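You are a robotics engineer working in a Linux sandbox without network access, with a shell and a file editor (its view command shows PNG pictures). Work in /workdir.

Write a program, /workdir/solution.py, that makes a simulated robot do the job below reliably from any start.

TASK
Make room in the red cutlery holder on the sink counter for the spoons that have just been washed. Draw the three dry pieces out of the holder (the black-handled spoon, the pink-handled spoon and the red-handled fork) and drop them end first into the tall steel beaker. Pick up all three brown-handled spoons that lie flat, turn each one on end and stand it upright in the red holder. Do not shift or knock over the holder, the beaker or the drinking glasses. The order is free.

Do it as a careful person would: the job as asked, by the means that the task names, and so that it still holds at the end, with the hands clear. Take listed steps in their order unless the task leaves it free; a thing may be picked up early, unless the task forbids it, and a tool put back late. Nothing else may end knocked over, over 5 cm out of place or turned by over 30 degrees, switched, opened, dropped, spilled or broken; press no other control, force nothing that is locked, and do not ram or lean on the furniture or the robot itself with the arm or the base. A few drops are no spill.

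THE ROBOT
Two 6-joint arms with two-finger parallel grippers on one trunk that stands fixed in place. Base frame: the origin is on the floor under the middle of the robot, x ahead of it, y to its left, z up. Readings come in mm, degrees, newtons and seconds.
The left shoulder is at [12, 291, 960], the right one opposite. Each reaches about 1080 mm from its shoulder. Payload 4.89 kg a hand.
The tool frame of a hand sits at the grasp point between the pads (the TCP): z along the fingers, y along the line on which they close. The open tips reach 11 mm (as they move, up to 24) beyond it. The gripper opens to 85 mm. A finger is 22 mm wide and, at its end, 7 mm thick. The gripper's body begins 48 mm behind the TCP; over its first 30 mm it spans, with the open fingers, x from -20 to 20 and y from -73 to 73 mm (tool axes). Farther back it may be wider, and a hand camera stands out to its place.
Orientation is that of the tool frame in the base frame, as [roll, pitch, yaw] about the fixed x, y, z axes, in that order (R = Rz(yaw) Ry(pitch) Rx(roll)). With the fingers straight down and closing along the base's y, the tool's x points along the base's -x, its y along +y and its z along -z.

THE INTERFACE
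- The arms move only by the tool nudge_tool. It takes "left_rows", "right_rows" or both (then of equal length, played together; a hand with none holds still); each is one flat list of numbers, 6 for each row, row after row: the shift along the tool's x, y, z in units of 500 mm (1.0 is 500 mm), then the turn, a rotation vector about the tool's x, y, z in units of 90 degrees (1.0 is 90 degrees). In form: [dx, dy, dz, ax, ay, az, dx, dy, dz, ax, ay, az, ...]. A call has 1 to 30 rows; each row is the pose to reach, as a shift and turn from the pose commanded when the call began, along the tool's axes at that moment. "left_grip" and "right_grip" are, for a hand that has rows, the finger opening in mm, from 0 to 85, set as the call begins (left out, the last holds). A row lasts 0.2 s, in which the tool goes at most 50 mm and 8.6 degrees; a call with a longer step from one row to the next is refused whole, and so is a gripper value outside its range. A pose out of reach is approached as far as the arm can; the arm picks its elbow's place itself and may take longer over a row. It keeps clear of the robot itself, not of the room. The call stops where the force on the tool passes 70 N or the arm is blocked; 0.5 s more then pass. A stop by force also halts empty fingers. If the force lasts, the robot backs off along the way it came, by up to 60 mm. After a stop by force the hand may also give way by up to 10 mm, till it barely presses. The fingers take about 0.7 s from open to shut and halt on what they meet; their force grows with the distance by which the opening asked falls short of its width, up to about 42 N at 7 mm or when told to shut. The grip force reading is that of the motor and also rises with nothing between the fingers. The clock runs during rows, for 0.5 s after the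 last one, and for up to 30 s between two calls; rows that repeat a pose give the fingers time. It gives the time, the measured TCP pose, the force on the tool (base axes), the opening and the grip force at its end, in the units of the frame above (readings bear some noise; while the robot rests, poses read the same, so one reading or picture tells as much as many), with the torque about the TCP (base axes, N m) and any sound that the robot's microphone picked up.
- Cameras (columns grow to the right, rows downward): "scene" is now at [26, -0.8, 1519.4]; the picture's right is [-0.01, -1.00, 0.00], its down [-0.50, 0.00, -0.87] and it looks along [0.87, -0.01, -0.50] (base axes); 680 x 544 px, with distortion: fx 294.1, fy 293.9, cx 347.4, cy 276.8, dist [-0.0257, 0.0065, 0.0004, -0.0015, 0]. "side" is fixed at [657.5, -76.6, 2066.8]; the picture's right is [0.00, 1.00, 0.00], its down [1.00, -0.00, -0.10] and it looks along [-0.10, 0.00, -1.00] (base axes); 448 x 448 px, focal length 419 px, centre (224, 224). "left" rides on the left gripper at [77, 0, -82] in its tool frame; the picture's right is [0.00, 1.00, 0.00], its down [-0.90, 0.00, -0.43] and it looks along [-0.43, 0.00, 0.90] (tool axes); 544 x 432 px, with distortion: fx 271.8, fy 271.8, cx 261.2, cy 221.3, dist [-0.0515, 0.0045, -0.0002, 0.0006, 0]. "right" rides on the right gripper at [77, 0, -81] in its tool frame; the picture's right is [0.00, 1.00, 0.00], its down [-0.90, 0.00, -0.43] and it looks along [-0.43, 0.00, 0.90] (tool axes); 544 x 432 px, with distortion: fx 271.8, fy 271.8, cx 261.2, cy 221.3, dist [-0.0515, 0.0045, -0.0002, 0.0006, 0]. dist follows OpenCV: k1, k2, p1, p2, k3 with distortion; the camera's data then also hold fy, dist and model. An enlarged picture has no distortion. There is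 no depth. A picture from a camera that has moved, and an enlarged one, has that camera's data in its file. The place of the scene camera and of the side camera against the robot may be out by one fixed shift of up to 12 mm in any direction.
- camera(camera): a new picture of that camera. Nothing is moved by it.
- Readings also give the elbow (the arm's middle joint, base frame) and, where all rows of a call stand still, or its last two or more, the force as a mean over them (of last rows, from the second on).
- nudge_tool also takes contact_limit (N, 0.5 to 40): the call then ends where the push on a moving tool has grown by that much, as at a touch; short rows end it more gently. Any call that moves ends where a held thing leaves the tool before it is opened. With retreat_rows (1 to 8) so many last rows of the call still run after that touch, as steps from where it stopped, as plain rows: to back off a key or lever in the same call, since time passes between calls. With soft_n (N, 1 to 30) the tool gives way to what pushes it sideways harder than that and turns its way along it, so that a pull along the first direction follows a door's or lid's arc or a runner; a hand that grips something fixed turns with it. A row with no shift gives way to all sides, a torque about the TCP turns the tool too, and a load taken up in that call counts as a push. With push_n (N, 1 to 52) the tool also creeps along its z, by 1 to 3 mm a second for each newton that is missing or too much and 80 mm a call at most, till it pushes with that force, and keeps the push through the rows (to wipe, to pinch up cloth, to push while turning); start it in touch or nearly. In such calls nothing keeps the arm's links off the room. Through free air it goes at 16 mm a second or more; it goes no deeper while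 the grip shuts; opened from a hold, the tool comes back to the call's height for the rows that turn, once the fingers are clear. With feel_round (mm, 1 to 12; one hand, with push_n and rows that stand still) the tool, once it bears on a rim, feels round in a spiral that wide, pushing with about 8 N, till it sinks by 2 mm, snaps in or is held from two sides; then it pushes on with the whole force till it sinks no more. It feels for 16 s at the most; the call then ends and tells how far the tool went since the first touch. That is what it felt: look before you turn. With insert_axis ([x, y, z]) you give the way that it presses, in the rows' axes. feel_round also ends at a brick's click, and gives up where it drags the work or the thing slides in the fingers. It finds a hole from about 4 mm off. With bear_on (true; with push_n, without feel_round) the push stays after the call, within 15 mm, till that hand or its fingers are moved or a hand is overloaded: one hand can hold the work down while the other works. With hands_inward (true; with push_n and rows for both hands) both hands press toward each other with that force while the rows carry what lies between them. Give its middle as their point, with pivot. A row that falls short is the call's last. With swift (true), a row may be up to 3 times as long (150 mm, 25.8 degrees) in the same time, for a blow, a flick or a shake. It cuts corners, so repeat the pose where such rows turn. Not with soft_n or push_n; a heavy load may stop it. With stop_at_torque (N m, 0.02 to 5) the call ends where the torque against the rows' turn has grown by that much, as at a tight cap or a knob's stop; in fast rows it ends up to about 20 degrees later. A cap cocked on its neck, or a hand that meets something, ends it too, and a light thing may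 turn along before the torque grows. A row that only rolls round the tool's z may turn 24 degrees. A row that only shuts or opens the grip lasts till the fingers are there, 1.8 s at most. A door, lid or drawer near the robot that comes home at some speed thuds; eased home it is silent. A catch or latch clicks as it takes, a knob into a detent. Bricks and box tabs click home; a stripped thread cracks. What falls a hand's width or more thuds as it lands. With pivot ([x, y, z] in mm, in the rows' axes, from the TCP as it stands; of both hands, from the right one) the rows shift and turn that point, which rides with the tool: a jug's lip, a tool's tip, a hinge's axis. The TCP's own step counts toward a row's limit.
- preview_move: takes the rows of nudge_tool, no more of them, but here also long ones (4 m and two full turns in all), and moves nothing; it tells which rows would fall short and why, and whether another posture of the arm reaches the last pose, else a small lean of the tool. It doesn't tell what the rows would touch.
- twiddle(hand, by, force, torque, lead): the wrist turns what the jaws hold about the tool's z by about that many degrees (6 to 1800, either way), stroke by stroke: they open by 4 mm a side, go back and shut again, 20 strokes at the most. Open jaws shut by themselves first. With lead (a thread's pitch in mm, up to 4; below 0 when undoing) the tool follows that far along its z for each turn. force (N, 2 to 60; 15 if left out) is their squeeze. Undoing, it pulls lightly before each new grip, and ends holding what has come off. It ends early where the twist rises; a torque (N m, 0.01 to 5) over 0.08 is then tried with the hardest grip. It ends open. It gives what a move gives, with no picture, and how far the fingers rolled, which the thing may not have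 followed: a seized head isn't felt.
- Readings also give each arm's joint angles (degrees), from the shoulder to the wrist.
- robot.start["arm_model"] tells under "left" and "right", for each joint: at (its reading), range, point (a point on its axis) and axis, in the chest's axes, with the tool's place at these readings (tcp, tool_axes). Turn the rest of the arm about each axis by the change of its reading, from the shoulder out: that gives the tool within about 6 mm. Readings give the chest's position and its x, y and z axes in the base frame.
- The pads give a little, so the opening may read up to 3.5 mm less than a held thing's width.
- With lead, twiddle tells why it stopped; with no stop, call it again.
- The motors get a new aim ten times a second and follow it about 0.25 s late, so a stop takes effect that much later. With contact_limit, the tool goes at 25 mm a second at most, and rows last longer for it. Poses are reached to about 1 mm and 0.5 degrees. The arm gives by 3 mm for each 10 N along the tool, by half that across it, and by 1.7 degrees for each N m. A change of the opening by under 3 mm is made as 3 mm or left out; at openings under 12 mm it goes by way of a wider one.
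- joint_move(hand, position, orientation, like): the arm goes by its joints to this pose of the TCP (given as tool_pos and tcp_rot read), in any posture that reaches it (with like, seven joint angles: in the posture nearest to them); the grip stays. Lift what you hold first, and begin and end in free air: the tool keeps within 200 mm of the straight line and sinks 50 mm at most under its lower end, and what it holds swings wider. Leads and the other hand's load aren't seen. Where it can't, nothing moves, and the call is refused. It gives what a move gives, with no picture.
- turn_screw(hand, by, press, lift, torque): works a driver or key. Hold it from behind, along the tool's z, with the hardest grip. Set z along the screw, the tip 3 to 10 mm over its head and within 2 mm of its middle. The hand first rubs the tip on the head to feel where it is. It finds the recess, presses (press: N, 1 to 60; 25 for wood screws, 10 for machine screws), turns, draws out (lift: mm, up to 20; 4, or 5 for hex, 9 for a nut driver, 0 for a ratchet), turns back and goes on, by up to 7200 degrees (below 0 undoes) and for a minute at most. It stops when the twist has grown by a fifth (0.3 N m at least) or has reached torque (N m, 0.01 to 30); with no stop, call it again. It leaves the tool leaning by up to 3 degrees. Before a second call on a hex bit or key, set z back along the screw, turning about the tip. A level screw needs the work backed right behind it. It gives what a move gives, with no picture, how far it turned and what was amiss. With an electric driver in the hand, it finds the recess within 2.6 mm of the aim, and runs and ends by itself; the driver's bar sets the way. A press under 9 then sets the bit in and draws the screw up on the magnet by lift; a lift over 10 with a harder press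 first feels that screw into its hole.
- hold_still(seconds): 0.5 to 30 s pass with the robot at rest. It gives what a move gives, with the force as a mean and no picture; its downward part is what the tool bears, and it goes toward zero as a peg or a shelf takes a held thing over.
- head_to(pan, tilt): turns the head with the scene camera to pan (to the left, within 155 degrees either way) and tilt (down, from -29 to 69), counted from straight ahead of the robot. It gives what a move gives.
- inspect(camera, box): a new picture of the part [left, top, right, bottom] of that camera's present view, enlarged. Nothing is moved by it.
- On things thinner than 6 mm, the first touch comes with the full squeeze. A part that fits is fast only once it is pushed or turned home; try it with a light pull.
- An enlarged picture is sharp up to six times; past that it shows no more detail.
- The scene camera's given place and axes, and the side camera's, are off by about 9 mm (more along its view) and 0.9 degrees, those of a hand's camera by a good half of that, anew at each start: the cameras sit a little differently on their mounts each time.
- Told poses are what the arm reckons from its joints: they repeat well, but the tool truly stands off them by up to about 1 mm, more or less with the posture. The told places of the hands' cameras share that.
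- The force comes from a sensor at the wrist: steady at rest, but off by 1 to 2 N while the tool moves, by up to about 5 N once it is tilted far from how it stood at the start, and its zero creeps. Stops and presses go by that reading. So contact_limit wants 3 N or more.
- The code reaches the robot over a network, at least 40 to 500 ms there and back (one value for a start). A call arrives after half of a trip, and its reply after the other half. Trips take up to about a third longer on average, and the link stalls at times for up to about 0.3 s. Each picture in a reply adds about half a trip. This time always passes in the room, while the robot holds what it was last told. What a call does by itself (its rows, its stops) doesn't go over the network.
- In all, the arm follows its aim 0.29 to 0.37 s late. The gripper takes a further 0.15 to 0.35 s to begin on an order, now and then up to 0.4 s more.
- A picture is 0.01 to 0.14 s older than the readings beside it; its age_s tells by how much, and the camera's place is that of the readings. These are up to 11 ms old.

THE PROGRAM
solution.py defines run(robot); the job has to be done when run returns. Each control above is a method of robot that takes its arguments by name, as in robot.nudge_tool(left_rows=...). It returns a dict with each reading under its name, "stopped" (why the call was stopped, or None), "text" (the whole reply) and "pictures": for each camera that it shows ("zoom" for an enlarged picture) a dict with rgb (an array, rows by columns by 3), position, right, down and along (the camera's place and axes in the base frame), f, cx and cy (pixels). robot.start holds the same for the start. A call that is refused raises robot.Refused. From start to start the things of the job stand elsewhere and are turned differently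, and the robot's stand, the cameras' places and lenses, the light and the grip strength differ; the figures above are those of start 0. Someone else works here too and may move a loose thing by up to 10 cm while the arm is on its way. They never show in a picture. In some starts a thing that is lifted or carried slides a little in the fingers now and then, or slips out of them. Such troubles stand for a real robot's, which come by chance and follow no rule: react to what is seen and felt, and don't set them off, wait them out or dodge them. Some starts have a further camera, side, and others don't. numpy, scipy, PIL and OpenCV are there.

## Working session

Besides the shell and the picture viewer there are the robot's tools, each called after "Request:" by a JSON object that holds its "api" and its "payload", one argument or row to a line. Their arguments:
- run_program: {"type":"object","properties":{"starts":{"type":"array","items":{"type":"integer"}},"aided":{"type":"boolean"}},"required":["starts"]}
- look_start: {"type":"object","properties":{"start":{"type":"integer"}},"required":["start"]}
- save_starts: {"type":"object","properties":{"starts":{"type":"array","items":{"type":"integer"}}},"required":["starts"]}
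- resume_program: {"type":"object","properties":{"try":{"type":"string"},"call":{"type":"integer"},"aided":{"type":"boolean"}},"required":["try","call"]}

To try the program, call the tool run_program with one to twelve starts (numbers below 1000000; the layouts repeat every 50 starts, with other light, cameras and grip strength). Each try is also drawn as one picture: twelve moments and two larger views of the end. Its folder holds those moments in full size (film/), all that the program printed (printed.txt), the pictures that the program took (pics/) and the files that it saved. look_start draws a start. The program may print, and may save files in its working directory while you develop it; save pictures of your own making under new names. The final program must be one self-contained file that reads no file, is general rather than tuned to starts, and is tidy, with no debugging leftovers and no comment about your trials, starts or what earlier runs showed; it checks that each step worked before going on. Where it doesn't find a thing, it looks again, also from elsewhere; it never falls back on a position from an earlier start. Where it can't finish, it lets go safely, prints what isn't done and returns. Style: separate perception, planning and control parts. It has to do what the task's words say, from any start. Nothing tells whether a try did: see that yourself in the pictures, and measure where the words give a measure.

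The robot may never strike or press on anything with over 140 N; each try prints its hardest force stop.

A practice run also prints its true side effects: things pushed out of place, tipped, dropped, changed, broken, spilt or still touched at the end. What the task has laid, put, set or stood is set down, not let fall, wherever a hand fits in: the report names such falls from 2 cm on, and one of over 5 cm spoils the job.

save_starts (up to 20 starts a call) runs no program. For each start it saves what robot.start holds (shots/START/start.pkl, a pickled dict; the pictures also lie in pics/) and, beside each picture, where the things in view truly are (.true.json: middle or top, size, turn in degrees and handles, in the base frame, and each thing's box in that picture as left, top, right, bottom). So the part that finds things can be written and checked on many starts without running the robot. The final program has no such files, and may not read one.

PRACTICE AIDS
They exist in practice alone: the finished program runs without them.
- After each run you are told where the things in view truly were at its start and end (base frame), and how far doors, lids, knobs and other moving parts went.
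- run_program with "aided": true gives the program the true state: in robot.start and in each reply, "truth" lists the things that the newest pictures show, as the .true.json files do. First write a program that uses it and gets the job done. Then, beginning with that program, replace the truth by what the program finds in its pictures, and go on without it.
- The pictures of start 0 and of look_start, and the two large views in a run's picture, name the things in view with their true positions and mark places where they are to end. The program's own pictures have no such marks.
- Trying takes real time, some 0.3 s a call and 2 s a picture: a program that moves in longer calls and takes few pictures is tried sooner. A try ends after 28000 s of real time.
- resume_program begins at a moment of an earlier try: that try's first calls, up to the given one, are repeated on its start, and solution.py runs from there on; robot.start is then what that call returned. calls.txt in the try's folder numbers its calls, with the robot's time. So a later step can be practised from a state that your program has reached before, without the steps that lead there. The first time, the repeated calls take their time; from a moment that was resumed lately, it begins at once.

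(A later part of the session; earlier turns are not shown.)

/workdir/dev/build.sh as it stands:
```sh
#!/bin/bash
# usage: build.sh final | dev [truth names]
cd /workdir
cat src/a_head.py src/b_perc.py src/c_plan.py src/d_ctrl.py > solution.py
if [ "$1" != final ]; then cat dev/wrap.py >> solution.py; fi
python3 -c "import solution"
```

```bash
cd /workdir && sed -n 300,600p src/c_plan.py
```

```text
# --- How to take a piece ---

def hanging_pose(load, foot, yaw, lean=(0.0, 0.0)):
    """The pose that stands the held piece on `foot`, leaning away from the hand and to the right."""
    slant = math.degrees(math.atan2(-load.along[2], load.along[0]))
    return pose_with(load.point(-HALF_LENGTH), foot, (yaw, lean[1], 90 - slant - lean[0]))


def as_gripped(piece, pose):
    """The piece in the tool frame, once the pads have centred it and turned it into line."""
    held = piece.into_tool(pose)
    along = unit(held.along * (1, 0, 1))
    across = np.array([0.0, -1.0, 0.0])
    if abs(held.axes[1, 1]) < 0.6:
        across = np.cross(along, across)
    return replace(held, centre=held.centre * (1, 0, 1),
                   axes=np.column_stack([along, across, np.cross(along, across)]))


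@dataclass
class Grip:
    """How to take a piece: the poses before, at and after closing, and the finger openings."""
    before: np.ndarray
    at: np.ndarray
    after: np.ndarray
    opening: float
    width: float


def head_points(piece):
    """Points all over a piece's head."""
    grid = itertools.product(np.linspace(38, HALF_LENGTH, 14), np.linspace(-0.5, 0.5, 7), (-0.5, 0.5))
    local = np.array(list(grid)) * (1, HEAD_WIDTH[piece.kind], HEAD_THICKNESS)
    return piece.centre + local @ piece.axes.T


def wall_points(holder):
    """Points all over the top part of the holder's walls and divider."""
    outline = holder_outline()
    return holder.world(np.vstack([outline[:, :3] + along * outline[:, 3:] + rise * UP
                                   for along in (-4.5, 0, 4.5) for rise in (1.8, -4, -10, -16)]))


def finger_room(grip, points):
    """How near the fingers come to the points on their way in and once they are closed."""
    poses = np.vstack([grip.at + np.outer((0, 0.08, 0.16, 0.28, 0.45), grip.before - grip.at), grip.at])
    openings = [grip.opening] * 5 + [grip.width]
    near = points[np.linalg.norm(points - grip.at[:3], axis=1) < 75]
    local = (near - poses[:, None, :3]) @ tool_axes(grip.at)
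    local[..., 1] = np.abs(local[..., 1])
    tips = np.array([(0, opening / 2, finger_reach(opening)) for opening in openings])
    local = (local - tips[:, None]) * (1, 1, -1)
    return min(box_distance(local, *box).min(initial=FAR) for box in FINGER_PARTS)


def crowding(room, wanted):
    """The cost of a finger passing this close. The holder tips at a touch too light to be felt."""
    return 40 * max(1 - room / wanted, 0) ** 2


def standing_grips(scene, piece, by_faces):
    """(cost, grip) for the ways to close on the top of a standing piece: on its edges or its faces."""
    width = HEAD_THICKNESS if by_faces else HEAD_WIDTH[piece.kind]
    opening = width + 20 if by_faces else max(map(HEAD_WIDTH.get, scene.dry)) + 9
    top = piece.point(HALF_LENGTH)
    for sign, most_roll, skew in itertools.product((1, -1), (8, 30), range(-28, 29, 7)):
        closing = sign * piece.axes[:, 2 if by_faces else 1]
        slope, yaw = math.degrees(math.asin(closing[2])), wrap(yaw_of(closing) - 90 + skew)
        if abs(yaw) > 110 or most_roll > 8 > abs(slope):
            continue
        roll = np.clip(slope, -most_roll, most_roll)
        twist = 25 + abs(skew) if by_faces else skew ** 2 / 7   # a head squeezed askew spins round
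        lean = math.degrees(math.asin(piece.along @ heading(yaw)))
        over_rim = top[2] - scene.holder.rim[2] - 1.5 - abs(math.radians(roll)) * (opening / 2 + 7)
        bites = [bite for bite in over_rim + np.array([-11, -5, 0, 3, 7, 11, 15]) if 7 < bite < 24]
        for pitch, bite in itertools.product(range(38, 81, 7), bites):
            spot = top - bite * piece.along / piece.along[2] + 2 * heading(yaw)
            middle = pose_with((-PAD_HALF_WIDTH, 0, finger_reach(width)), spot, (yaw, roll, pitch))
            cost = (twist + abs(slope - roll) + 0.5 * abs(pitch - max(52, 55 - lean))
                    + 350 / bite - 350 / max(over_rim, 7) + 0.5 * max(abs(yaw) - 30, 0))
            for aside in (0, -1.5, 1.5, -3, 3):
                at = shifted(middle, aside * closing)
                yield (cost + abs(aside) / 2 + crowding((opening - width) / 2 - abs(aside), 3.5),
                       Grip(shifted(at, 42 * UP - 22 * heading(yaw)), at, at, opening, width))


def drawn_out(arm, piece, grip):
    """The grip, ending with the piece hanging over the holder; None if the arm has no room for it."""
    holder = arm.scene.holder
    compartment = np.sign(holder.local(piece.centre)[1]) * HOLDER_HALF[1] / 2
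    foot = holder.world((-5, compartment, CARRY_HEIGHT - HOLDER_HEIGHT))
    for turn in (10, -10) if arm.can_pass(grip.before, grip.at) else ():
        after = hanging_pose(as_gripped(piece, grip.at), foot, grip.at[3] + arm.side * turn)
        if arm.can_pass(grip.at, after):
            return replace(grip, after=after)
    return None


def drawing_plans(arm, pieces):
    """(piece, grip) for the standing pieces, the best first.

    A good piece is clearly seen and in front; a good grip leaves the fingers room and suits the beaker.
    These checks take time, so each is made only when a grip leads without it.
    """
    scene = arm.scene
    pieces = sorted(pieces, key=lambda piece: scene.holder.local(piece.point(HEAD_MIDDLE - 20))[0])
    walls, heads = wall_points(scene.holder), np.array([head_points(piece) for piece in pieces])
    order, served = itertools.count(), set()
    queue = sorted((cost + 4 * k + 200 * max(0.72 - piece.score, 0), next(order), 0, k, by_faces, grip)
                   for (k, piece), by_faces in itertools.product(enumerate(pieces), (False, True))
                   for cost, grip in standing_grips(scene, piece, by_faces))
    while queue:
        cost, _, checks, k, by_faces, grip = heapq.heappop(queue)
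        if (k, by_faces) in served:
            continue
        if checks == 0:
            others = np.delete(heads, k, axis=0).reshape(-1, 3)
            cost += crowding(finger_room(grip, others), 3.0) + crowding(finger_room(grip, walls), 2.5)
        elif checks == 1:
            grip = drawn_out(arm, pieces[k], grip)
            if grip is None:
                continue
            cost += 0 if any(insertions(arm, as_gripped(pieces[k], grip.at))) else 40
        else:
            served.add((k, by_faces))
            yield pieces[k], grip
        heapq.heappush(queue, (cost, next(order), checks + 1, k, by_faces, grip))


def spacing(points, pieces):
    """The least level distance from the points to the edge of any of the lying pieces."""
    stations = np.linspace(-88, 80, 22)
    half_widths = np.where(stations > 45, 18.0, 7.0)
    return min(((np.linalg.norm(points[:, None, :2] - piece.point(stations)[:, :2], axis=-1)
                 - half_widths).min() for piece in pieces), default=np.inf)


def lying_grip(arm, piece, others, station, width, turn, tilt):
    """The grip across a lying piece at a distance from its middle, or None if there is no room."""
    opening = width + 16
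    spot = np.append(piece.point(station)[:2], arm.scene.counter)
    at = pose_with((np.sign(tilt) * PAD_HALF_WIDTH, 0, finger_reach(opening)), spot,
                   (yaw_of(piece.along) + turn, 0, -tilt))
    above = shifted(at, HOVER * UP)
    tips = spot + np.outer((-1, 1), piece.axes[:, 1]) * (opening / 2 + 4)
    if (arm.clearance(above[None], finger_spheres(opening))[0] > 3 and spacing(tips, others) > 4
            and arm.can_pass(above, at)):
        return Grip(above, at, above, opening, width)
    return None


def head_grip(arm, piece, others, slants=((32, 18), (24, 14))):
    """A grip on a lying piece's head, slanted so that the hand clears a container's rim later."""
    grips = (lying_grip(arm, piece, others, HALF_LENGTH - depth, HEAD_WIDTH[piece.kind], 0, tilt)
             for tilt, depth in slants)
    return next(filter(None, grips), None)


def upending_grip(arm, piece, others):
    """A head grip with which this arm can stand the piece in its container, or None."""
    grip = head_grip(arm, piece, others)
    return grip if grip and any(insertions(arm, as_gripped(piece, grip.at))) else None


def shifting_grip(arm, piece, others):
    """Any grip by which this arm can lay an awkward piece down anew, or None."""
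    stations = [(-16, HANDLE_WIDTH), (-48, HANDLE_WIDTH), (HEAD_MIDDLE, HEAD_WIDTH[piece.kind]),
                (-78, HANDLE_WIDTH)]
    grips = (lying_grip(arm, piece, others, station, width, turn, tilt) for tilt, (station, width), turn
             in itertools.product((0, -18, 18, -35, 32, -50), stations, (180, 0)))
    return next((grip for grip in itertools.islice(filter(None, grips), 3)
                 if laying_plan(arm, as_gripped(piece, grip.at), grip.after, others)), None)


def next_to_pick(arms, pieces):
    """The lying piece to take next and the arm for it. The first arm is the one at work."""
    for crossing, find_grip, arm in itertools.product((130, FAR), (upending_grip, shifting_grip), arms):
        for piece in sorted(pieces, key=lambda p, side=arm.side: -side * p.centre[1]):
            others = [other for other in pieces if other is not piece]
            suited = piece.washed or arm.side * arm.scene.beaker[1] >= 0
            if suited and -arm.side * piece.centre[1] < crossing and find_grip(arm, piece, others):
                return arm, piece
    return max(arms, key=lambda arm: arm.side * pieces[0].centre[1]), pieces[0]


# --- How to put a piece down ---

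def laying_places(arm, load, current, others):
    """(pose, piece there) for the places where the held piece would be easy to take by its head."""
    scene, start = arm.scene, arm.unwound(current)
    here = np.append(load.out_of_tool(current).centre[:2], scene.counter + HALF_THICKNESS)
    pitch = math.degrees(math.atan(load.along[2] / load.along[0]))
    options = [(2 * np.linalg.norm(centre - here) + abs(turn), (centre, start[3] + turn))
               for centre in [here, *scene.spots(45, HALF_THICKNESS)] for turn in range(-180, 181, 30)]
    for centre, yaw in cheapest_first(options):
        laid = replace(load, centre=centre, axes=yaw_axes(yaw + 180.0 * (load.along[0] < 0)))
        spine = laid.point(np.linspace(-HALF_LENGTH, HALF_LENGTH, 12))
        if not scene.is_flat(spine) or spacing(spine, others) < 30:
            continue
        pose = pose_with(load.centre, centre, (yaw, 0, pitch))
        above = shifted(pose, HOVER * UP)
        askew = (replace(laid, centre=centre + 12 * laid.along, axes=yaw_axes(skew) @ laid.axes)
                 for skew in (0.0, -8.0, 8.0))
        if (scene.distance(spine + 25 * UP).min() > 25 and abs(arm.unwound(pose)[3] - yaw) < 1
                and all(head_grip(arm, variant, others, [(32, 18)]) for variant in askew)
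                and arm.can_wait(above, finger_spheres(40)) and arm.can_pass(above, pose)):
            yield pose, laid


def laying_plan(arm, load, current, others):
    """The nearest of those places that there is a way to, or None."""
    fingers = finger_spheres(HEAD_WIDTH[load.kind], load)
    for pose, laid in itertools.islice(laying_places(arm, load, current, others), 6):
        if arm.route(current, shifted(pose, HOVER * UP), fingers):
            return pose, laid
    return None


def holder_targets(arm):
    """For each spot in the holder, the best first, its ways in as (entry, foot, yaw, lean).

    The fingers end a little below the rim and need a compartment's whole width to open. So they keep
    to its middle, and only the feet of the spoons are set apart.
    """
    holder, stood = arm.scene.holder, arm.scene.stood
    counts = {side: sum(side * foot[1] > 0 for foot in stood) for side in (arm.side, -arm.side)}
    for spread, side in itertools.product((8, 20), sorted(counts, key=counts.get)):
        middle, aside = side * (HOLDER_HALF[1] / 2 - 1), side * spread * (-1) ** counts[side]
        roll = math.degrees(math.atan(aside / (HOLDER_HEIGHT - HOLDER_FLOOR)))
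        entry = holder.world((-5, middle + aside / 2, CARRY_HEIGHT - HOLDER_HEIGHT))
        ways = []
        for skew, lean in itertools.product(arm.side * np.array([0, 8, 16, 24, -8, 32]), (7, 10, 14)):
            depth = max(26 - 14 * counts[side] - 2 * HALF_LENGTH * math.sin(math.radians(lean)), -30)
            across = middle + aside + 14 * math.sin(math.radians(skew))
            foot = holder.world((depth, across, HOLDER_FLOOR - HOLDER_HEIGHT))
            ways.append((entry, foot, holder.yaw + skew, (lean, roll)))
        yield ways


def beaker_targets(arm):
    """For each spot in the beaker, the best first, its ways in as (entry, foot, yaw, lean).

    The spots lie near the middle, where the floor is flat, and are filled from the far side.
    """
    rim, count = arm.scene.beaker, len(DRY_PIECES) - len(arm.scene.dry)
    spots = [(4, -2), (1, 13), (-14, 0), (-6, -18), (-6, 18)]
    leans = (8, 12, 16, 20) if count else (12, 8, 16, 20)
    yaws = arm.side * np.array([30, 15, 45, 0, 60, 75, 90, -15, -30])
    for ahead, aside in spots[count:] + spots[:count]:
        ways = []
        for lean, yaw in itertools.product(leans, yaws):
            farthest = BEAKER_RADII[0] - 12 - BEAKER_HEIGHT * math.tan(math.radians(lean))
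            over = rim + yaw_axes(yaw) @ (min(ahead, farthest), aside, -BEAKER_HEIGHT)
            ways.append((over + CARRY_HEIGHT * UP, over + BEAKER_FLOOR * UP, yaw, (lean, 0)))
        yield ways


def insertions(arm, load):
    """For each spot in its container, the poses above and down that stand the held piece there."""
    if load.along[0] < 0 or np.linalg.norm(load.point(-HALF_LENGTH) - PINCH_POINT) < 148:
        return
    for ways in holder_targets(arm) if load.washed else beaker_targets(arm):
        for entry, foot, yaw, lean in ways:
            above, down = hanging_pose(load, entry, yaw), hanging_pose(load, foot, yaw, lean)
            if arm.can_pass(above, down) and arm.can_pass(down, withdrawn(down)):
                yield above, down
                break


def withdrawn(pose):
    """Where the open hand goes after letting go of a standing piece."""
    return shifted(pose, 55 * UP - 35 * heading(pose[3]))
```

```bash
cd /workdir && cat src/d_ctrl.py
```

```text
# ==================================================================================================
# Control
# ==================================================================================================

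MOST_STEPS = 70
MOST_TRIES = 10                                 # at one step
MOST_DELIVERY_TRIES = 3                         # before the piece is laid down and gripped anew
HEAD_TURNS = ((0, 43), (12, 52), (-12, 35))     # pan and tilt
HOLDER_LOOKS = (                                # the score of a clear sighting; elevations and bearings
    (0.72, ((32, 12), (50, -8))),
    (0.64, ((45, -35), (30, -5), (52, 10))),
    (0.56, ((32, -55), (52, -55), (32, -35))),
    (0.56, ((35, 70), (30, 40), (50, 35))),
    (0.50, ((88, 10), (105, 10))))
CALIBRATION_POSES = np.array([                  # of the left hand; those of the right one are mirrored
    (450, -20, 1185, 180, 0, -10), (520, -30, 1185, 180, 0, 25), (520, 270, 1260, 180, 0, 25),
    (550, 20, 1190, 105, 0, 25), (520, 40, 1230, 25, 0, 52)], float)


class Setback(Exception):
    """A step did not work out; the job goes on from a fresh look."""


class Slip(Setback):
    """The held piece left the fingers."""

    def __init__(self, piece):
        super().__init__(f"a {piece.kind} slipped out of the fingers")
        self.piece = piece


def choose(options, skip, what):
    """The best option, or after setbacks one of the next best."""
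    options = list(itertools.islice(options, skip + 1))
    if not options:
        raise Setback(f"there is no room to {what}")
    return options[skip % len(options)]


def block(middle, half):
    """The corners of a box."""
    return middle + np.array(list(itertools.product((-1, 1), repeat=3))) * half


def enlarge(robot, camera, view, points):
    """An enlarged picture of the part of a camera's view that holds the points."""
    pixels = view.project(points)
    share = np.clip((np.ptp(pixels, axis=0) / view.size).max(), 0.2, 1.0)
    size = np.floor(share * view.size)
    low = np.clip((pixels.min(0) + pixels.max(0) - size) / 2, 0, view.size - size)
    box = [int(value) for value in (*low, *(low + size))]
    return robot.inspect(camera=camera, box=box)["pictures"]["zoom"]


class Hand:
    """One arm with its gripper and camera."""

    def __init__(self, robot, name, scene):
        self.robot, self.name = robot, name
        self.side = 1 if name == "left" else -1
        self.arm = Arm(robot.start["arm_model"][name], robot.start["chest position"], self.side, scene)
        self.readings = robot.start
        self.mount = None               # correction of the camera's pose
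        self.counter = COUNTER_HEIGHT   # as this camera sees it
        self.load = None                # the held piece, in the tool frame
        self.load_width = 0.0

    @property
    def pose(self):
        turn = Rotation.from_euler("xyz", self.readings[self.name + "_tcp_rot"], degrees=True)
        return hand_pose(self.readings[self.name + "_tool_pos"], turn.as_matrix())

    @property
    def opening(self):
        return min(self.readings[self.name + "_opening"], WIDE_OPEN)

    @property
    def fingers(self):
        return finger_spheres(self.opening, self.load)

    @property
    def viewing_fingers(self):
        """The fingers as they are for a picture: wide open, unless they hold something."""
        return self.fingers if self.load else finger_spheres(WIDE_OPEN)

    def send(self, rows, opening=None, **options):
        options[self.name + "_rows"] = [float(value) for value in np.ravel(rows)]
        if opening is not None and not self.load:
            options[self.name + "_grip"] = float(opening)
        self.readings = self.robot.nudge_tool(**options)
        if self.load and self.opening < 0.4 * self.load_width:
            piece, self.load = self.load.out_of_tool(self.pose), None
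            raise Slip(piece)

    def play(self, poses, **options):
        """Go through the poses in one call. True unless the call was stopped."""
        start = self.pose
        axes = tool_axes(start)
        turns = Rotation.from_matrix(axes.T @ tool_axes(poses)).as_rotvec(degrees=True)
        self.send(np.hstack([(poses[:, :3] - start[:3]) @ axes / 500, turns / 90]), **options)
        return self.readings["stopped"] is None

    def follow(self, corners, step, turn, **options):
        poses = np.vstack([between(a, b, step, turn)[1:] for a, b in zip(corners, corners[1:])])
        for part in np.array_split(poses, math.ceil(len(poses) / 22)):
            if not self.play(part, **options):
                raise Setback(f"the {self.name} arm was stopped: {self.readings['stopped']}")
            if effort(self.pose, nearest_turn(part[-1], self.pose)) > 12:
                raise Setback(f"the {self.name} arm fell short of its goal")

    def move(self, goal, step=30.0):
        """Go straight to a pose nearby."""
        self.follow([self.pose, nearest_turn(goal, self.pose)], step, 5.0)

    def feel(self, goal, step):
        """Go straight towards a pose until something is touched. True if it was."""
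        poses = between(self.pose, nearest_turn(goal, self.pose), step, 2.0)[1:]
        return not all(self.play(part, contact_limit=4.0)
                       for part in np.array_split(poses, math.ceil(len(poses) / 30)))

    def settle(self, goal, tolerance):
        """Feel the way down to where a touch is due at `goal`; tell how much higher it came."""
        touched = self.feel(shifted(goal, 14 * UP), 5.0)
        if not touched and not self.feel(shifted(goal, -18 * UP), 2.0):
            raise Setback("nothing was felt where the hand should have come to rest")
        height = self.pose[2] - goal[2]
        if height > tolerance:
            raise Setback(f"something was in the way {height:.0f} mm above the goal")
        return height

    def travel(self, goals, opening=None):
        """Go round all obstacles to the first of the goals that there is a way to."""
        fingers = self.fingers
        if opening is not None and not self.load:
            fingers = np.vstack([fingers, finger_spheres(opening)])
        for goal in goals[:5]:
            corners = self.arm.route(self.pose, goal, fingers, self.load)
            if corners:
                self.follow(corners, 34.0 if self.load else 42.0, 7.0, opening=opening)
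                return
        raise Setback(f"the {self.name} arm has no free way")

    def back_off(self):
        """Rise out of whatever the hand is in."""
        pose = self.pose
        goal = way_out(self.arm, pose, np.vstack([self.fingers, self.viewing_fingers]))
        if effort(pose, goal) > 1:
            self.move(goal, 15)

    def rest(self):
        goal = rest_pose(self.side)
        if effort(self.pose, nearest_turn(goal, self.pose)) < 20:
            return
        if self.arm.scene.holder is None:
            self.move(goal, 42)
        else:
            self.travel([goal], WIDE_OPEN)

    def set_opening(self, opening):
        self.send(np.zeros(6), opening)

    def feels(self, width):
        return abs(self.opening - width) < 4

    def hold(self, piece, grip):
        """Make sure that the fingers have closed on the piece; withdraw if they have not."""
        width = self.opening
        if not self.feels(grip.width):
            self.set_opening(grip.opening)
            self.move(grip.before, 15)
            raise Setback(f"the fingers closed to {width:.0f} mm instead of {grip.width:.0f} mm")
        self.load, self.load_width = as_gripped(piece, self.pose), width

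    def let_go(self):
        self.load = None
        self.set_opening(self.opening + 9)

    def put_aside(self):
        """Lower the held piece where it is until it rests on something, and leave it there."""
        self.feel(shifted(self.pose, (self.counter - self.pose[2]) * UP), 5.0)
        self.arm.scene.note_fallen(self.load.out_of_tool(self.pose))
        self.let_go()
        self.back_off()

    def picture(self):
        return self.robot.camera(camera=self.name)["pictures"][self.name]

    def close_up(self, points):
        axes = tool_axes(self.pose)
        lens = dict(self.robot.start["pictures"][self.name], right=axes[:, 1],
                    along=axes @ SIGHT_IN_TOOL, down=np.cross(axes @ SIGHT_IN_TOOL, axes[:, 1]),
                    position=self.pose[:3] + axes @ CAMERA_IN_TOOL)
        return enlarge(self.robot, self.name, View(lens), points)

    def look(self, points=None):
        """A view from the hand's camera, enlarged to the given points if there are any."""
        view = View(self.picture() if points is None else self.close_up(points), self.mount)
        view.hide_fingers(self.pose, self.opening)
        return view

    def look_down(self, spot):
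        """A view from over the spot, or None if the hand can't get there."""
        poses = overhead_views(self.arm, spot, self.pose, self.load, self.viewing_fingers)
        if not poses:
            return None
        self.travel(poses, WIDE_OPEN)
        return self.look()

    def view_load(self):
        """See how the held piece really sits in the fingers."""
        pose = self.pose
        piece = self.load.out_of_tool(pose)
        view = self.look(np.vstack([block(piece.point(end), 22) for end in (-110, 75)]))
        if abs(self.load.axes[1, 1]) > 0.6:
            pivot = pose[:3] + tool_axes(pose) @ PINCH_POINT
            seen = find_held(view, piece, pivot)
            if seen is None:
                raise Setback(f"the {piece.kind} does not show clearly in the fingers")
            self.load = seen.into_tool(pose)
        return view


class Lookout:
    """Moves the cameras about and keeps the scene up to date."""

    def __init__(self, robot, scene, hands):
        self.robot, self.scene, self.hands = robot, scene, hands
        self.head_turns = itertools.cycle(HEAD_TURNS)
        self.calibration_shifts = itertools.cycle([(0, 0, 0), (20, 30, -20), (-25, 10, 15)])

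    def use(self, hand):
        """Make a hand ready for work, with the other one out of its way."""
        for other in self.hands:
            if other is not hand:
                other.rest()
        if hand.mount is None:
            self.calibrate(hand)
        self.scene.counter = hand.counter

    def calibrate(self, hand):
        shift, pictures = next(self.calibration_shifts), []
        for pose in CALIBRATION_POSES:
            pose = shifted(pose, shift) * (1, hand.side, 1, hand.side, 1, 1)
            hand.travel([pose, shifted(pose, (-50, 0, 40))], WIDE_OPEN)
            pictures.append(hand.picture())
        fit = calibrate(pictures, self.scene.origin - (150, 100))
        if fit is None:
            raise Setback(f"the pictures of the {hand.name} hand do not agree")
        hand.mount, hand.counter = fit

    def head_views(self):
        """The whole counter as the head's camera sees it, with the arms out of the way."""
        for hand in self.hands:
            hand.rest()
        pan, tilt = next(self.head_turns)
        self.robot.head_to(pan=pan, tilt=tilt)
        whole = View(self.robot.camera(camera="scene")["pictures"]["scene"])
        middle = np.append(np.mean(WORK_AREA, axis=0), COUNTER_HEIGHT)
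        parts = [block(middle + (0, y, 0), (260, 290, 0)) for y in (-350, 350, 0)]
        return [whole] + [View(enlarge(self.robot, "scene", whole, part)) for part in parts]

    def survey(self):
        """Find all things roughly with the head's camera, then the containers exactly."""
        scene, views = self.scene, self.head_views()
        vantages = itertools.chain(views[:1], (View(hand.picture()) for hand in self.hands))
        holder = next(filter(None, (sight_holder(view, scene.counter) for view in vantages)), None)
        if holder is None:
            raise Setback("the holder is not to be seen")
        scene.holder, scene.origin = holder, holder.rim[:2]
        scene.beaker = find_beaker(views, WORK_AREA, scene.counter)
        scene.tray = find_tray(views, WORK_AREA, scene.counter)
        scene.lying = self.suspects(views, 0.3)
        hand = self.nearer_hand(scene.holder.rim if scene.beaker is None else scene.beaker)
        self.use(hand)
        scene.tray = self.locate(hand, find_tray, scene.tray, "tray")
        self.view_beaker(hand)
        self.view_holder(hand, 50, -8)
        scene.origin = scene.holder.rim[:2]

    def nearer_hand(self, point):
        return max(self.hands, key=lambda hand: hand.side * point[1])

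    def suspects(self, views, least_score):
        """What may be lying pieces in the head's views."""
        area = self.scene.origin + WORKTOP + np.array([[-70], [70]])
        return find_lying(views, area, self.scene.counter, self.lying_kinds(), least_score)[:3]

    def lying_kinds(self):
        return {"spoon"} | self.scene.dry_strays()

    def locate(self, hand, find, last_seen, name):
        """Look for a container from above: where it was last seen, then all over the counter."""
        scene = self.scene
        spots = scene.spots(280, BEAKER_HEIGHT)
        if last_seen is not None:
            lead = np.append(last_seen[:2], spots[0][2])
            spots = sorted([lead, *spots], key=lambda spot: np.linalg.norm(spot - lead))
        for spot in spots:
            view = hand.look_down(spot)
            found = find([view], around(spot, 250), scene.counter) if view else None
            if found is not None:
                return found
        raise Setback(f"the {name} is not to be seen")

    def view_beaker(self, hand):
        for _ in range(3):
            last_seen = self.scene.beaker
            self.scene.beaker = self.locate(hand, find_beaker, last_seen, "beaker")
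            if last_seen is not None and np.linalg.norm(self.scene.beaker - last_seen) < 50:
                return

    def view_holder(self, hand, elevation, bearing):
        """A close view into the holder."""
        scene = self.scene
        for _ in range(3):
            rim = scene.holder.rim
            hand.travel(holder_views(hand.arm, elevation, bearing, hand.pose, hand.viewing_fingers),
                        WIDE_OPEN)
            view = hand.look(block(rim, (60, 95, 25)))
            holder = find_holder([view], around(rim, 200), scene.counter)
            scene.holder = holder or self.locate(hand, find_holder, rim, "holder")
            if np.linalg.norm(scene.holder.rim - rim) < 15:
                return view
        raise Setback("the holder is not seen twice in the same place")

    def view_standing(self, hand, first_look):
        """The dry pieces in the holder. Looks from further sides until all the spoons are clear.

        A piece that mirrors the red walls is faint from every side, but shows in all views together.
        """
        scene, pieces, all_views = self.scene, [], []
        for least_score, angles in HOLDER_LOOKS[first_look:] + HOLDER_LOOKS[:first_look]:
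            views = [self.view_holder(hand, *pair) for pair in angles
                     if holder_views(hand.arm, *pair, hand.pose, hand.viewing_fingers)]
            all_views += views
            if len(views) > 1:
                pieces = distinct(pieces + find_standing(views, scene.holder, scene.dry), 0, same_head)
            clear = [piece.kind for piece in pieces if piece.score > least_score]
            if clear and clear.count("spoon") >= scene.dry.count("spoon"):
                break
        if all_views and not pieces and sum(not piece.washed for piece in scene.lying) < len(scene.dry):
            return find_standing(all_views, scene.holder, scene.dry, 0.34)
        return pieces

    def view_counter(self, hand, spot):
        """The pieces that lie around the spot, the nearest first."""
        scene, view = self.scene, hand.look_down(spot)
        if view is None:
            scene.lying = [piece for piece in scene.lying if np.linalg.norm(piece.centre - spot) > 30]
            return []
        found = find_lying([view], around(spot, 260), scene.counter, self.lying_kinds(), 0.5)
        for piece in found:
            piece.washed &= all(other.washed for other in scene.lying
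                                if other.kind == piece.kind and other.resembles(piece))
        unseen = [piece for piece in scene.lying
                  if np.linalg.norm(piece.centre - spot) > 30
                  and not view.shows(piece.point(np.linspace(-110, 110, 9))).all()
                  and not any(piece.resembles(other) for other in found)]
        scene.lying = found + unseen
        return sorted(found, key=lambda piece: np.linalg.norm(piece.centre - spot))

    def view_lying(self, hand, piece):
        """The piece as it lies now, seen from straight above, or None."""
        for _ in range(3):
            spot = piece.centre
            piece = next(iter(self.view_counter(hand, spot)), None)
            if piece is None or np.linalg.norm(piece.centre - spot) < 45:
                break
        return piece

    def search_counter(self, thorough):
        """Look for more lying pieces. True if there are any."""
        scene = self.scene
        spots = [piece.centre for piece in self.suspects(self.head_views(), 0.3 if thorough else 0.5)]
        if thorough:
            spots += sorted(scene.spots(220, HALF_THICKNESS), key=lambda spot: spot[1])
        for spot in spots:
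            hand = self.nearer_hand(spot)
            self.use(hand)
            if self.view_counter(hand, spot):
                return True
        return False

    def check_container(self, hand):
        """Make sure that the container for the held piece is still around it."""
        scene, views = self.scene, [hand.look()]
        if hand.load.washed:
            expected = scene.holder.rim
            holder = find_holder(views, around(expected, 200), scene.counter)
            seen = holder.rim if holder else None
        else:
            expected = scene.beaker
            seen = find_beaker(views, around(expected, 200), scene.counter)
        if seen is not None and np.linalg.norm(seen - expected) > 25:
            raise Setback("the container is no longer where it was seen")


class Job:
    """The steps of the job and their order."""

    def __init__(self, robot):
        self.robot = robot
        self.scene = Scene()
        self.hands = [Hand(robot, name, self.scene) for name in ("right", "left")]
        self.lookout = Lookout(robot, self.scene, self.hands)
        self.hand = self.hands[0]   # the one at work
        self.surveyed = False
        self.finished = False
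        self.tries = 0              # setbacks since a piece last came into or left the hand

    def use(self, hand):
        self.lookout.use(hand)
        self.hand = hand

    def draw(self):
        """Draw a dry piece out of the holder."""
        self.use(self.lookout.nearer_hand(self.scene.beaker))
        scene, hand = self.scene, self.hand
        pieces = self.lookout.view_standing(hand, self.tries // 2 % len(HOLDER_LOOKS))
        if not pieces:
            scene.holder_emptied = True
            return
        piece, grip = choose(drawing_plans(hand.arm, pieces), self.tries // 2, "grip a dry piece")
        hand.set_opening(grip.opening)
        hand.travel([grip.before])
        if hand.feel(grip.at, 4.0) and hand.pose[2] > grip.at[2] + 4:
            hand.move(grip.before)
            raise Setback("a finger met something on its way to a piece in the holder")
        hand.set_opening(0)
        if "spoon" in scene.dry and hand.feels(HEAD_WIDTH["spoon"]):    # also if a fork hid it
            piece, grip = replace(piece, kind="spoon"), replace(grip, width=HEAD_WIDTH["spoon"])
        hand.hold(piece, grip)
        start = hand.pose
        hand.follow([start, shifted(start, 12 * UP), nearest_turn(grip.after, start)], 15, 3)

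    def pick(self):
        """Pick up a piece that lies on the counter."""
        scene = self.scene
        hands = {hand.arm: hand for hand in (self.hand, *self.hands)}
        arm, piece = next_to_pick(list(hands), scene.lying)
        hand = hands[arm]
        self.use(hand)
        piece = self.lookout.view_lying(hand, piece)
        if piece is None:
            raise Setback("a piece is not where it was seen")
        others = [other for other in scene.lying if other is not piece]
        grip = upending_grip(arm, piece, others) if self.tries % 4 < 3 else None
        grip = grip or shifting_grip(arm, piece, others)
        if grip is None:
            raise Setback(f"the {hand.name} hand has no room to take a lying {piece.kind}")
        hand.set_opening(grip.opening)
        hand.travel([grip.before])
        height = hand.settle(grip.at, 9)
        lengthening = finger_reach(grip.width) - finger_reach(grip.opening)
        hand.move(shifted(grip.at, (height + lengthening + 0.2) * UP))
        level = scene.counter + height + HALF_THICKNESS
        hand.set_opening(0)
        hand.hold(replace(piece, centre=np.append(piece.centre[:2], level)), grip)
        scene.lying = others
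        hand.move(grip.after, 15)

    def lay_down(self):
        """Lay the held piece where it is easy to take by its head, if the grip allows that."""
        hand, scene = self.hand, self.scene
        plan = laying_plan(hand.arm, hand.load, hand.pose, scene.lying)
        if plan is None:
            hand.put_aside()
            return
        pose, piece = plan
        above = shifted(pose, HOVER * UP)
        hand.travel([above])
        hand.settle(pose, 20)
        hand.let_go()
        scene.lying.append(piece)
        hand.move(above)

    def deliver(self):
        """Stand the held piece in its container."""
        hand, scene = self.hand, self.scene
        doubtful = hand.load.kind == "spoon" and "spoon" in scene.dry_strays()
        if hand.load.washed or doubtful:
            self.lookout.view_holder(hand, 42, 0)
        view = hand.view_load()
        if doubtful:
            hand.load.washed = has_brown_handle(view, hand.load.out_of_tool(hand.pose))
        if not hand.load.washed:
            self.lookout.view_beaker(hand)
        above, _ = choose(insertions(hand.arm, hand.load), self.tries, "put the piece in")
        hand.travel([above])
        hand.view_load()
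        above, down = choose(insertions(hand.arm, hand.load), self.tries, "put the piece in")
        hand.travel([above])
        piece = hand.load.out_of_tool(down)
        hand.settle(down, 18)
        self.lookout.check_container(hand)
        hand.let_go()
        scene.note_delivered(piece)
        hand.move(withdrawn(hand.pose), 20)

    def step(self):
        scene, hand = self.scene, self.hand
        if not self.surveyed:
            self.lookout.survey()
            self.surveyed, self.tries = True, 0
        elif hand.load and self.tries < MOST_DELIVERY_TRIES and any(insertions(hand.arm, hand.load)):
            self.deliver()
        elif hand.load:
            self.lay_down()
        elif scene.dry and not scene.holder_emptied:
            self.draw()
        elif scene.lying:
            self.pick()
        else:
            thorough = bool(scene.undone() or scene.dropped)
            self.finished = not self.lookout.search_counter(thorough)

    def attempt(self, action):
        """Do something; after a setback, say so. True if it worked."""
        try:
            action()
        except (Setback, self.robot.Refused) as setback:
            print(f"Setback: {setback}")
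            self.tries += 1
            if isinstance(setback, Slip):
                self.scene.note_fallen(setback.piece)
            return False
        return True

    def run(self):
        for _ in range(MOST_STEPS):
            was_empty = self.hand.load is None
            if not self.attempt(self.step) and self.surveyed:
                for hand in self.hands:
                    self.attempt(hand.back_off)
            if was_empty != (self.hand.load is None):
                self.tries = 0
            if self.finished or self.tries > MOST_TRIES:
                break
        for way_to_let_go in (self.lay_down, self.hand.put_aside):
            if self.hand.load:
                self.attempt(way_to_let_go)
        for hand in self.hands:
            self.attempt(hand.rest)
        undone = self.scene.undone()
        print("Not done: " + "; ".join(undone) if undone else "Done.")


def run(robot):
    Job(robot).run()
```

```bash
cd /workdir && cat dev/h2.py; cat dev/res.py; python3 dev/res.py 032; dev/build.sh final; tail -5 solution.py; grep -n "truth\|open(\|pickle\|print(" solution.py; ls runs/032_start122
```

```text
import glob,re,sys
for r in sorted(glob.glob(f'/workdir/runs/{sys.argv[1]}_*')):
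    k=0;o=[];first=None;fh=None
    try: L=open(r+'/trace.txt').read().split('\n')
    except Exception: continue
    for l in L:
        if l.startswith('> deliver'): k+=1
        for name,pat in(('B',r'stee\((\d+),(-?\d+),\d+ y(-?\d+) t(\d+)'),('H',r'cutl\((\d+),(-?\d+),\d+ y(-?\d+) t(\d+)')):
            m=re.search(pat,l)
            if m:
                v=list(map(int,m.groups()))
                if name=='B':
                    if first is None: first=v
                    elif v!=first: o.append(f'B{k}{[a-b for a,b in zip(v,first)]}')
                elif v[2]!=-90 or v[3] or v[0]%50!=40 or v[1]%50!=20: o.append(f'H{k}{v}')
    if o: print(r[-11:],*o)
import sys,glob,re
for r in sorted(glob.glob(f'/workdir/runs/{sys.argv[1]}_*'),key=lambda r:int(r.split('start')[-1])):
    L=open(r+'/trace.txt').read().split('\n')
    print(r.split('/')[-1],' | '.join(f'{i+1}:{l[9:70]}' if l.startswith('Setback') else l[:90] for i,l in enumerate(L) if l and l[0] not in ' >'))
032_start122 100:a spoon slipped out of the fingers | Done.
032_start123 Done.
032_start124 Done.
032_start125 Done.
032_start126 Done.
032_start127 126:the fingers closed to 0 mm instead of 14 mm | 251:a spoon slipped out of the fingers | Done.
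032_start128 Done.
032_start129 220:the fingers closed to 0 mm instead of 14 mm | Done.
        print("Not done: " + "; ".join(undone) if undone else "Done.")


def run(robot):
    Job(robot).run()
1756:            print(f"Setback: {setback}")
1779:        print("Not done: " + "; ".join(undone) if undone else "Done.")
calls.txt
film
film.png
log.pkl
pics
printed.txt
solution.py
trace.txt
```

Request:
{"api": "run_program", "payload": {
  "starts": [30,31,32,33,34,35],
  "aided": false
}}

```text
start 30: the program ran to its end; ended at 592 s after 233 calls; force stops 0; side effects: none; picture: runs/033_start30/film.png
truly, at the start (base frame, mm): spoon middle [741.0, 1.0, 1011.0], turned -1.0 degrees; steel beaker middle [555.0, -333.0, 995.0], turned 134.0 degrees; fork middle [773.0, 3.0, 1016.0], turned 0.0 degrees; spoon middle [754.0, 38.0, 1013.0], turned 16.0 degrees; spoon middle [656.0, 248.0, 927.0], turned -67.0 degrees; cutlery holder top [740.0, 20.0, 924.0], turned -90.0 degrees; spoon middle [530.0, 60.0, 924.0], turned 0.0 degrees; spoon middle [521.0, -157.0, 924.0], turned 47.0 degrees
truly, at the end (base frame, mm): spoon middle [577.0, -348.0, 1015.0], turned -30.0 degrees; steel beaker middle [555.0, -333.0, 995.0], turned 134.0 degrees; fork middle [564.0, -337.0, 1014.0], turned -28.0 degrees; spoon middle [578.0, -330.0, 1015.0], turned -29.0 degrees; spoon middle [756.0, 54.0, 1015.0], turned 2.0 degrees; cutlery holder top [740.0, 20.0, 924.0], turned -90.0 degrees; spoon middle [766.0, 67.0, 1015.0], turned 0.0 degrees; spoon middle [766.0, -28.0, 1015.0], turned 0.0 degrees
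Setback: a fork slipped out of the fingers
Done.

start 31: the program ran to its end; ended at 426 s after 192 calls; force stops 0; side effects: none; picture: runs/033_start31/film.png
truly, at the start (base frame, mm): spoon middle [841.0, 1.0, 1011.0], turned -1.0 degrees; steel beaker middle [597.0, -394.0, 995.0], turned 107.0 degrees; fork middle [873.0, 3.0, 1016.0], turned 0.0 degrees; spoon middle [854.0, 39.0, 1013.0], turned 16.0 degrees; spoon middle [665.0, 404.0, 927.0], turned -89.0 degrees; spoon middle [561.0, 127.0, 924.0], turned 97.0 degrees; spoon middle [601.0, -83.0, 924.0], turned 73.0 degrees
truly, at the end (base frame, mm): spoon middle [617.0, -411.0, 1015.0], turned -37.0 degrees; steel beaker middle [597.0, -394.0, 995.0], turned 107.0 degrees; fork middle [606.0, -399.0, 1015.0], turned -27.0 degrees; spoon middle [621.0, -391.0, 1015.0], turned -28.0 degrees; spoon middle [857.0, 65.0, 1013.0], turned -7.0 degrees; spoon middle [857.0, -28.0, 1013.0], turned 1.0 degrees; spoon middle [854.0, -9.0, 1015.0], turned 2.0 degrees
Setback: a piece is not where it was seen
Done.

start 32: the program ran to its end; ended at 443 s after 195 calls; force stops 0; side effects: none; picture: runs/033_start32/film.png
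truly, at the start (base frame, mm): spoon middle [791.0, 51.0, 1011.0], turned -1.0 degrees; steel beaker middle [554.0, -251.0, 995.0], turned 13.0 degrees; fork middle [823.0, 53.0, 1016.0], turned 0.0 degrees; spoon middle [804.0, 89.0, 1013.0], turned 16.0 degrees; spoon middle [803.0, 293.0, 927.0], turned 22.0 degrees; cutlery holder top [790.0, 70.0, 924.0], turned -90.0 degrees; spoon middle [671.0, 30.0, 924.0], turned -104.0 degrees; spoon middle [572.0, -33.0, 924.0], turned 71.0 degrees
truly, at the end (base frame, mm): spoon middle [580.0, -262.0, 1016.0], turned -21.0 degrees; steel beaker middle [554.0, -251.0, 995.0], turned 13.0 degrees; fork middle [562.0, -255.0, 1015.0], turned -30.0 degrees; spoon middle [577.0, -249.0, 1016.0], turned -27.0 degrees; spoon middle [805.0, 102.0, 1014.0], turned 0.0 degrees; cutlery holder top [790.0, 70.0, 924.0], turned -90.0 degrees; spoon middle [815.0, 118.0, 1015.0], turned 0.0 degrees; spoon middle [816.0, 22.0, 1015.0], turned 0.0 degrees
Setback: a piece is not where it was seen
Done.

start 33: the program ran to its end; ended at 464 s after 210 calls; force stops 0; side effects: none; picture: runs/033_start33/film.png
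truly, at the start (base frame, mm): spoon middle [791.0, 1.0, 1011.0], turned -1.0 degrees; steel beaker middle [537.0, -410.0, 995.0], turned -167.0 degrees; fork middle [823.0, 3.0, 1016.0], turned 0.0 degrees; spoon middle [804.0, 39.0, 1013.0], turned 16.0 degrees; spoon middle [744.0, 377.0, 927.0], turned 64.0 degrees; spoon middle [558.0, 51.0, 924.0], turned -7.0 degrees; spoon middle [628.0, -83.0, 924.0], turned 103.0 degrees
truly, at the end (base frame, mm): spoon middle [562.0, -425.0, 1016.0], turned -31.0 degrees; steel beaker middle [537.0, -410.0, 995.0], turned -167.0 degrees; fork middle [545.0, -415.0, 1015.0], turned -30.0 degrees; spoon middle [562.0, -408.0, 1015.0], turned -30.0 degrees; spoon middle [805.0, 53.0, 1014.0], turned 0.0 degrees; spoon middle [816.0, 65.0, 1015.0], turned -7.0 degrees; spoon middle [816.0, -27.0, 1015.0], turned 0.0 degrees
truly, parts that move: kitchen tap handle turns from 0 (shut) to 90 (open) degrees: -0 at the start, -0 to -0 on the way, -0 at the end; kitchen tap spout turns from -30 (shut) to 30 (open) degrees: 0 at the start, 0 to 0 on the way, 0 at the end
Done.

start 34: the program ran to its end; ended at 428 s after 194 calls; force stops 0; side effects: none; picture: runs/033_start34/film.png
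truly, at the start (base frame, mm): spoon middle [791.0, 1.0, 1011.0], turned -1.0 degrees; steel beaker middle [614.0, -362.0, 995.0], turned 112.0 degrees; fork middle [823.0, 3.0, 1016.0], turned 0.0 degrees; spoon middle [804.0, 38.0, 1013.0], turned 16.0 degrees; spoon middle [610.0, 336.0, 927.0], turned -66.0 degrees; cutlery holder top [790.0, 20.0, 924.0], turned -90.0 degrees; spoon middle [586.0, -2.0, 924.0], turned -85.0 degrees; spoon middle [651.0, -167.0, 924.0], turned -94.0 degrees
truly, at the end (base frame, mm): spoon middle [635.0, -378.0, 1015.0], turned -29.0 degrees; steel beaker middle [614.0, -362.0, 995.0], turned 112.0 degrees; fork middle [639.0, -360.0, 1015.0], turned -34.0 degrees; spoon middle [624.0, -364.0, 1015.0], turned -24.0 degrees; spoon middle [812.0, 63.0, 1014.0], turned -10.0 degrees; cutlery holder top [790.0, 20.0, 924.0], turned -90.0 degrees; spoon middle [815.0, -26.0, 1015.0], turned 3.0 degrees; spoon middle [806.0, -9.0, 1015.0], turned 4.0 degrees
Done.

start 35: the program ran to its end; ended at 419 s after 192 calls; force stops 0; side effects: none; picture: runs/033_start35/film.png
truly, at the start (base frame, mm): spoon middle [791.0, 1.0, 1011.0], turned -1.0 degrees; steel beaker middle [601.0, -296.0, 995.0], turned 74.0 degrees; fork middle [823.0, 3.0, 1016.0], turned 0.0 degrees; spoon middle [804.0, 39.0, 1013.0], turned 16.0 degrees; spoon middle [718.0, 435.0, 927.0], turned -134.0 degrees; spoon middle [554.0, -89.0, 924.0], turned -165.0 degrees; spoon middle [560.0, 70.0, 924.0], turned -13.0 degrees
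truly, at the end (base frame, mm): spoon middle [625.0, -311.0, 1015.0], turned -32.0 degrees; steel beaker middle [601.0, -296.0, 995.0], turned 74.0 degrees; fork middle [611.0, -299.0, 1015.0], turned -28.0 degrees; spoon middle [625.0, -293.0, 1015.0], turned -29.0 degrees; spoon middle [812.0, 66.0, 1014.0], turned -6.0 degrees; cutlery holder top [790.0, 20.0, 924.0], turned -90.0 degrees; spoon middle [811.0, -25.0, 1014.0], turned 4.0 degrees; spoon middle [804.0, 51.0, 1014.0], turned -3.0 degrees
truly, parts that move: kitchen tap handle turns from 0 (shut) to 90 (open) degrees: -0 at the start, -0 to -0 on the way, -0 at the end; kitchen tap spout turns from -30 (shut) to 30 (open) degrees: 0 at the start, 0 to 0 on the way, 0 at the end
Done.
```

View /workdir/runs/033_start30/film.png

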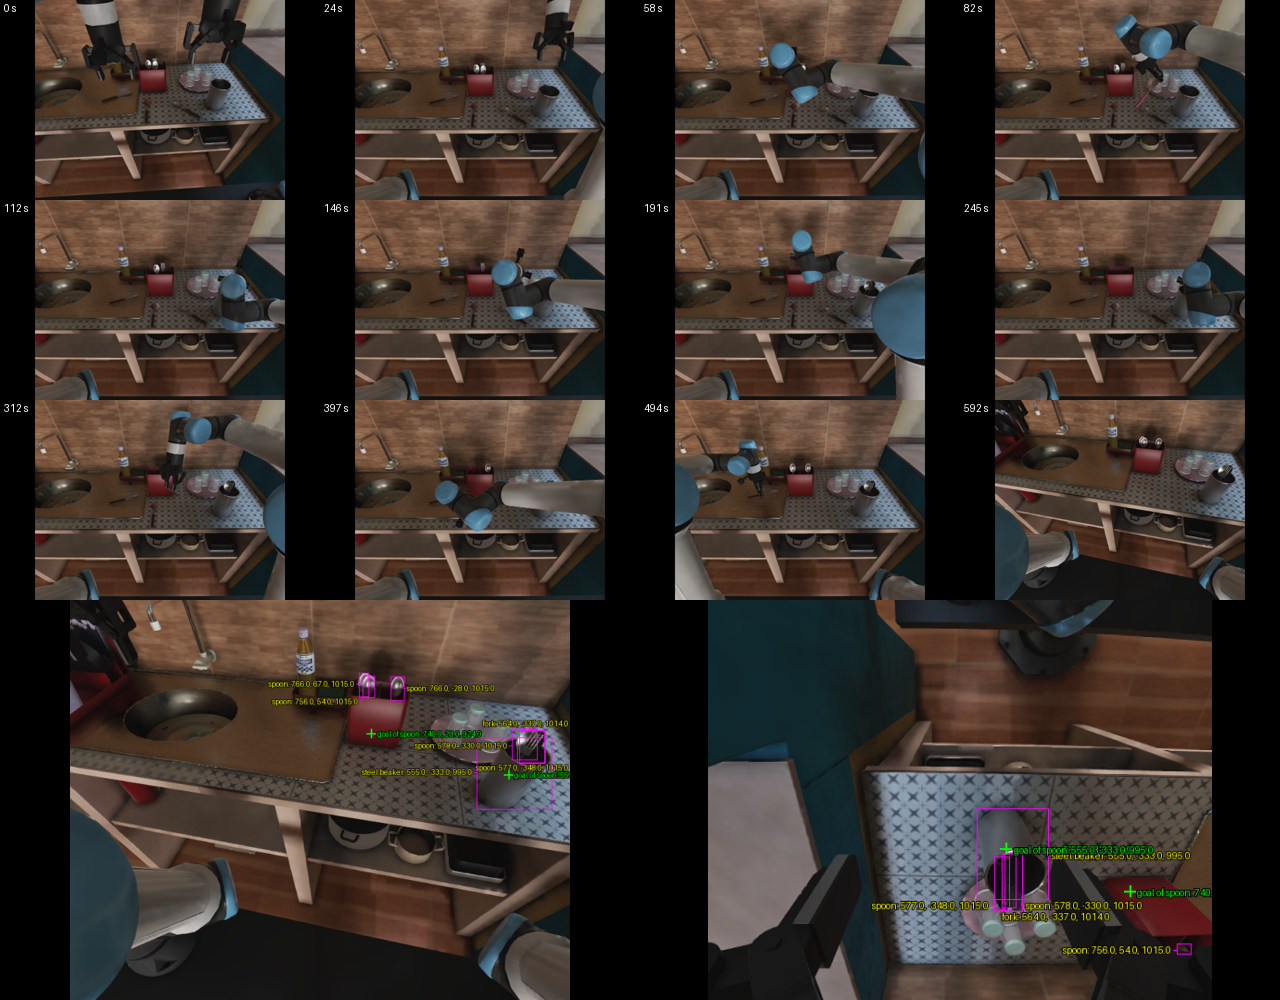

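```bash
cd /workdir; cut -c1-150 runs/033_start30/calls.txt | sed -n 40,100p
```

```text
40 96.9 s nudge_tool
41 101.7 s nudge_tool
42 106.2 s nudge_tool
43 109.4 s nudge_tool
44 109.8 s camera
45 112.0 s nudge_tool
46 113.7 s nudge_tool
47 116.9 s nudge_tool
48 117.3 s inspect
49 120.5 s nudge_tool
50 120.9 s inspect
51 129.1 s nudge_tool
52 131.3 s nudge_tool
53 134.8 s nudge_tool
54 136.5 s nudge_tool
55 140.3 s nudge_tool
56 140.7 s inspect
57 145.9 s nudge_tool
58 149.9 s nudge_tool
59 150.3 s camera
60 156.7 s nudge_tool
61 157.1 s inspect
62 158.9 s nudge_tool
63 163.7 s nudge_tool
64 168.3 s nudge_tool
65 171.6 s nudge_tool
66 172.0 s camera
67 174.1 s nudge_tool
68 175.9 s nudge_tool
69 178.9 s nudge_tool
70 179.3 s inspect
71 182.5 s nudge_tool
72 182.9 s inspect
73 188.3 s nudge_tool
74 190.7 s nudge_tool
75 194.0 s nudge_tool
76 195.6 s nudge_tool
77 197.4 s nudge_tool
78 200.0 s nudge_tool
79 200.4 s inspect
80 203.7 s nudge_tool
81 204.1 s inspect
82 209.1 s nudge_tool
83 211.3 s nudge_tool
84 214.7 s nudge_tool
85 216.3 s nudge_tool
86 220.1 s nudge_tool
87 220.4 s inspect
88 225.4 s nudge_tool
89 225.9 s camera
90 230.5 s nudge_tool
91 230.9 s inspect
92 232.9 s nudge_tool
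93 237.6 s nudge_tool
94 242.3 s nudge_tool
95 245.2 s nudge_tool
96 245.6 s camera
97 247.7 s nudge_tool
98 249.5 s nudge_tool
99 252.8 s nudge_tool
100 253.2 s camera
```

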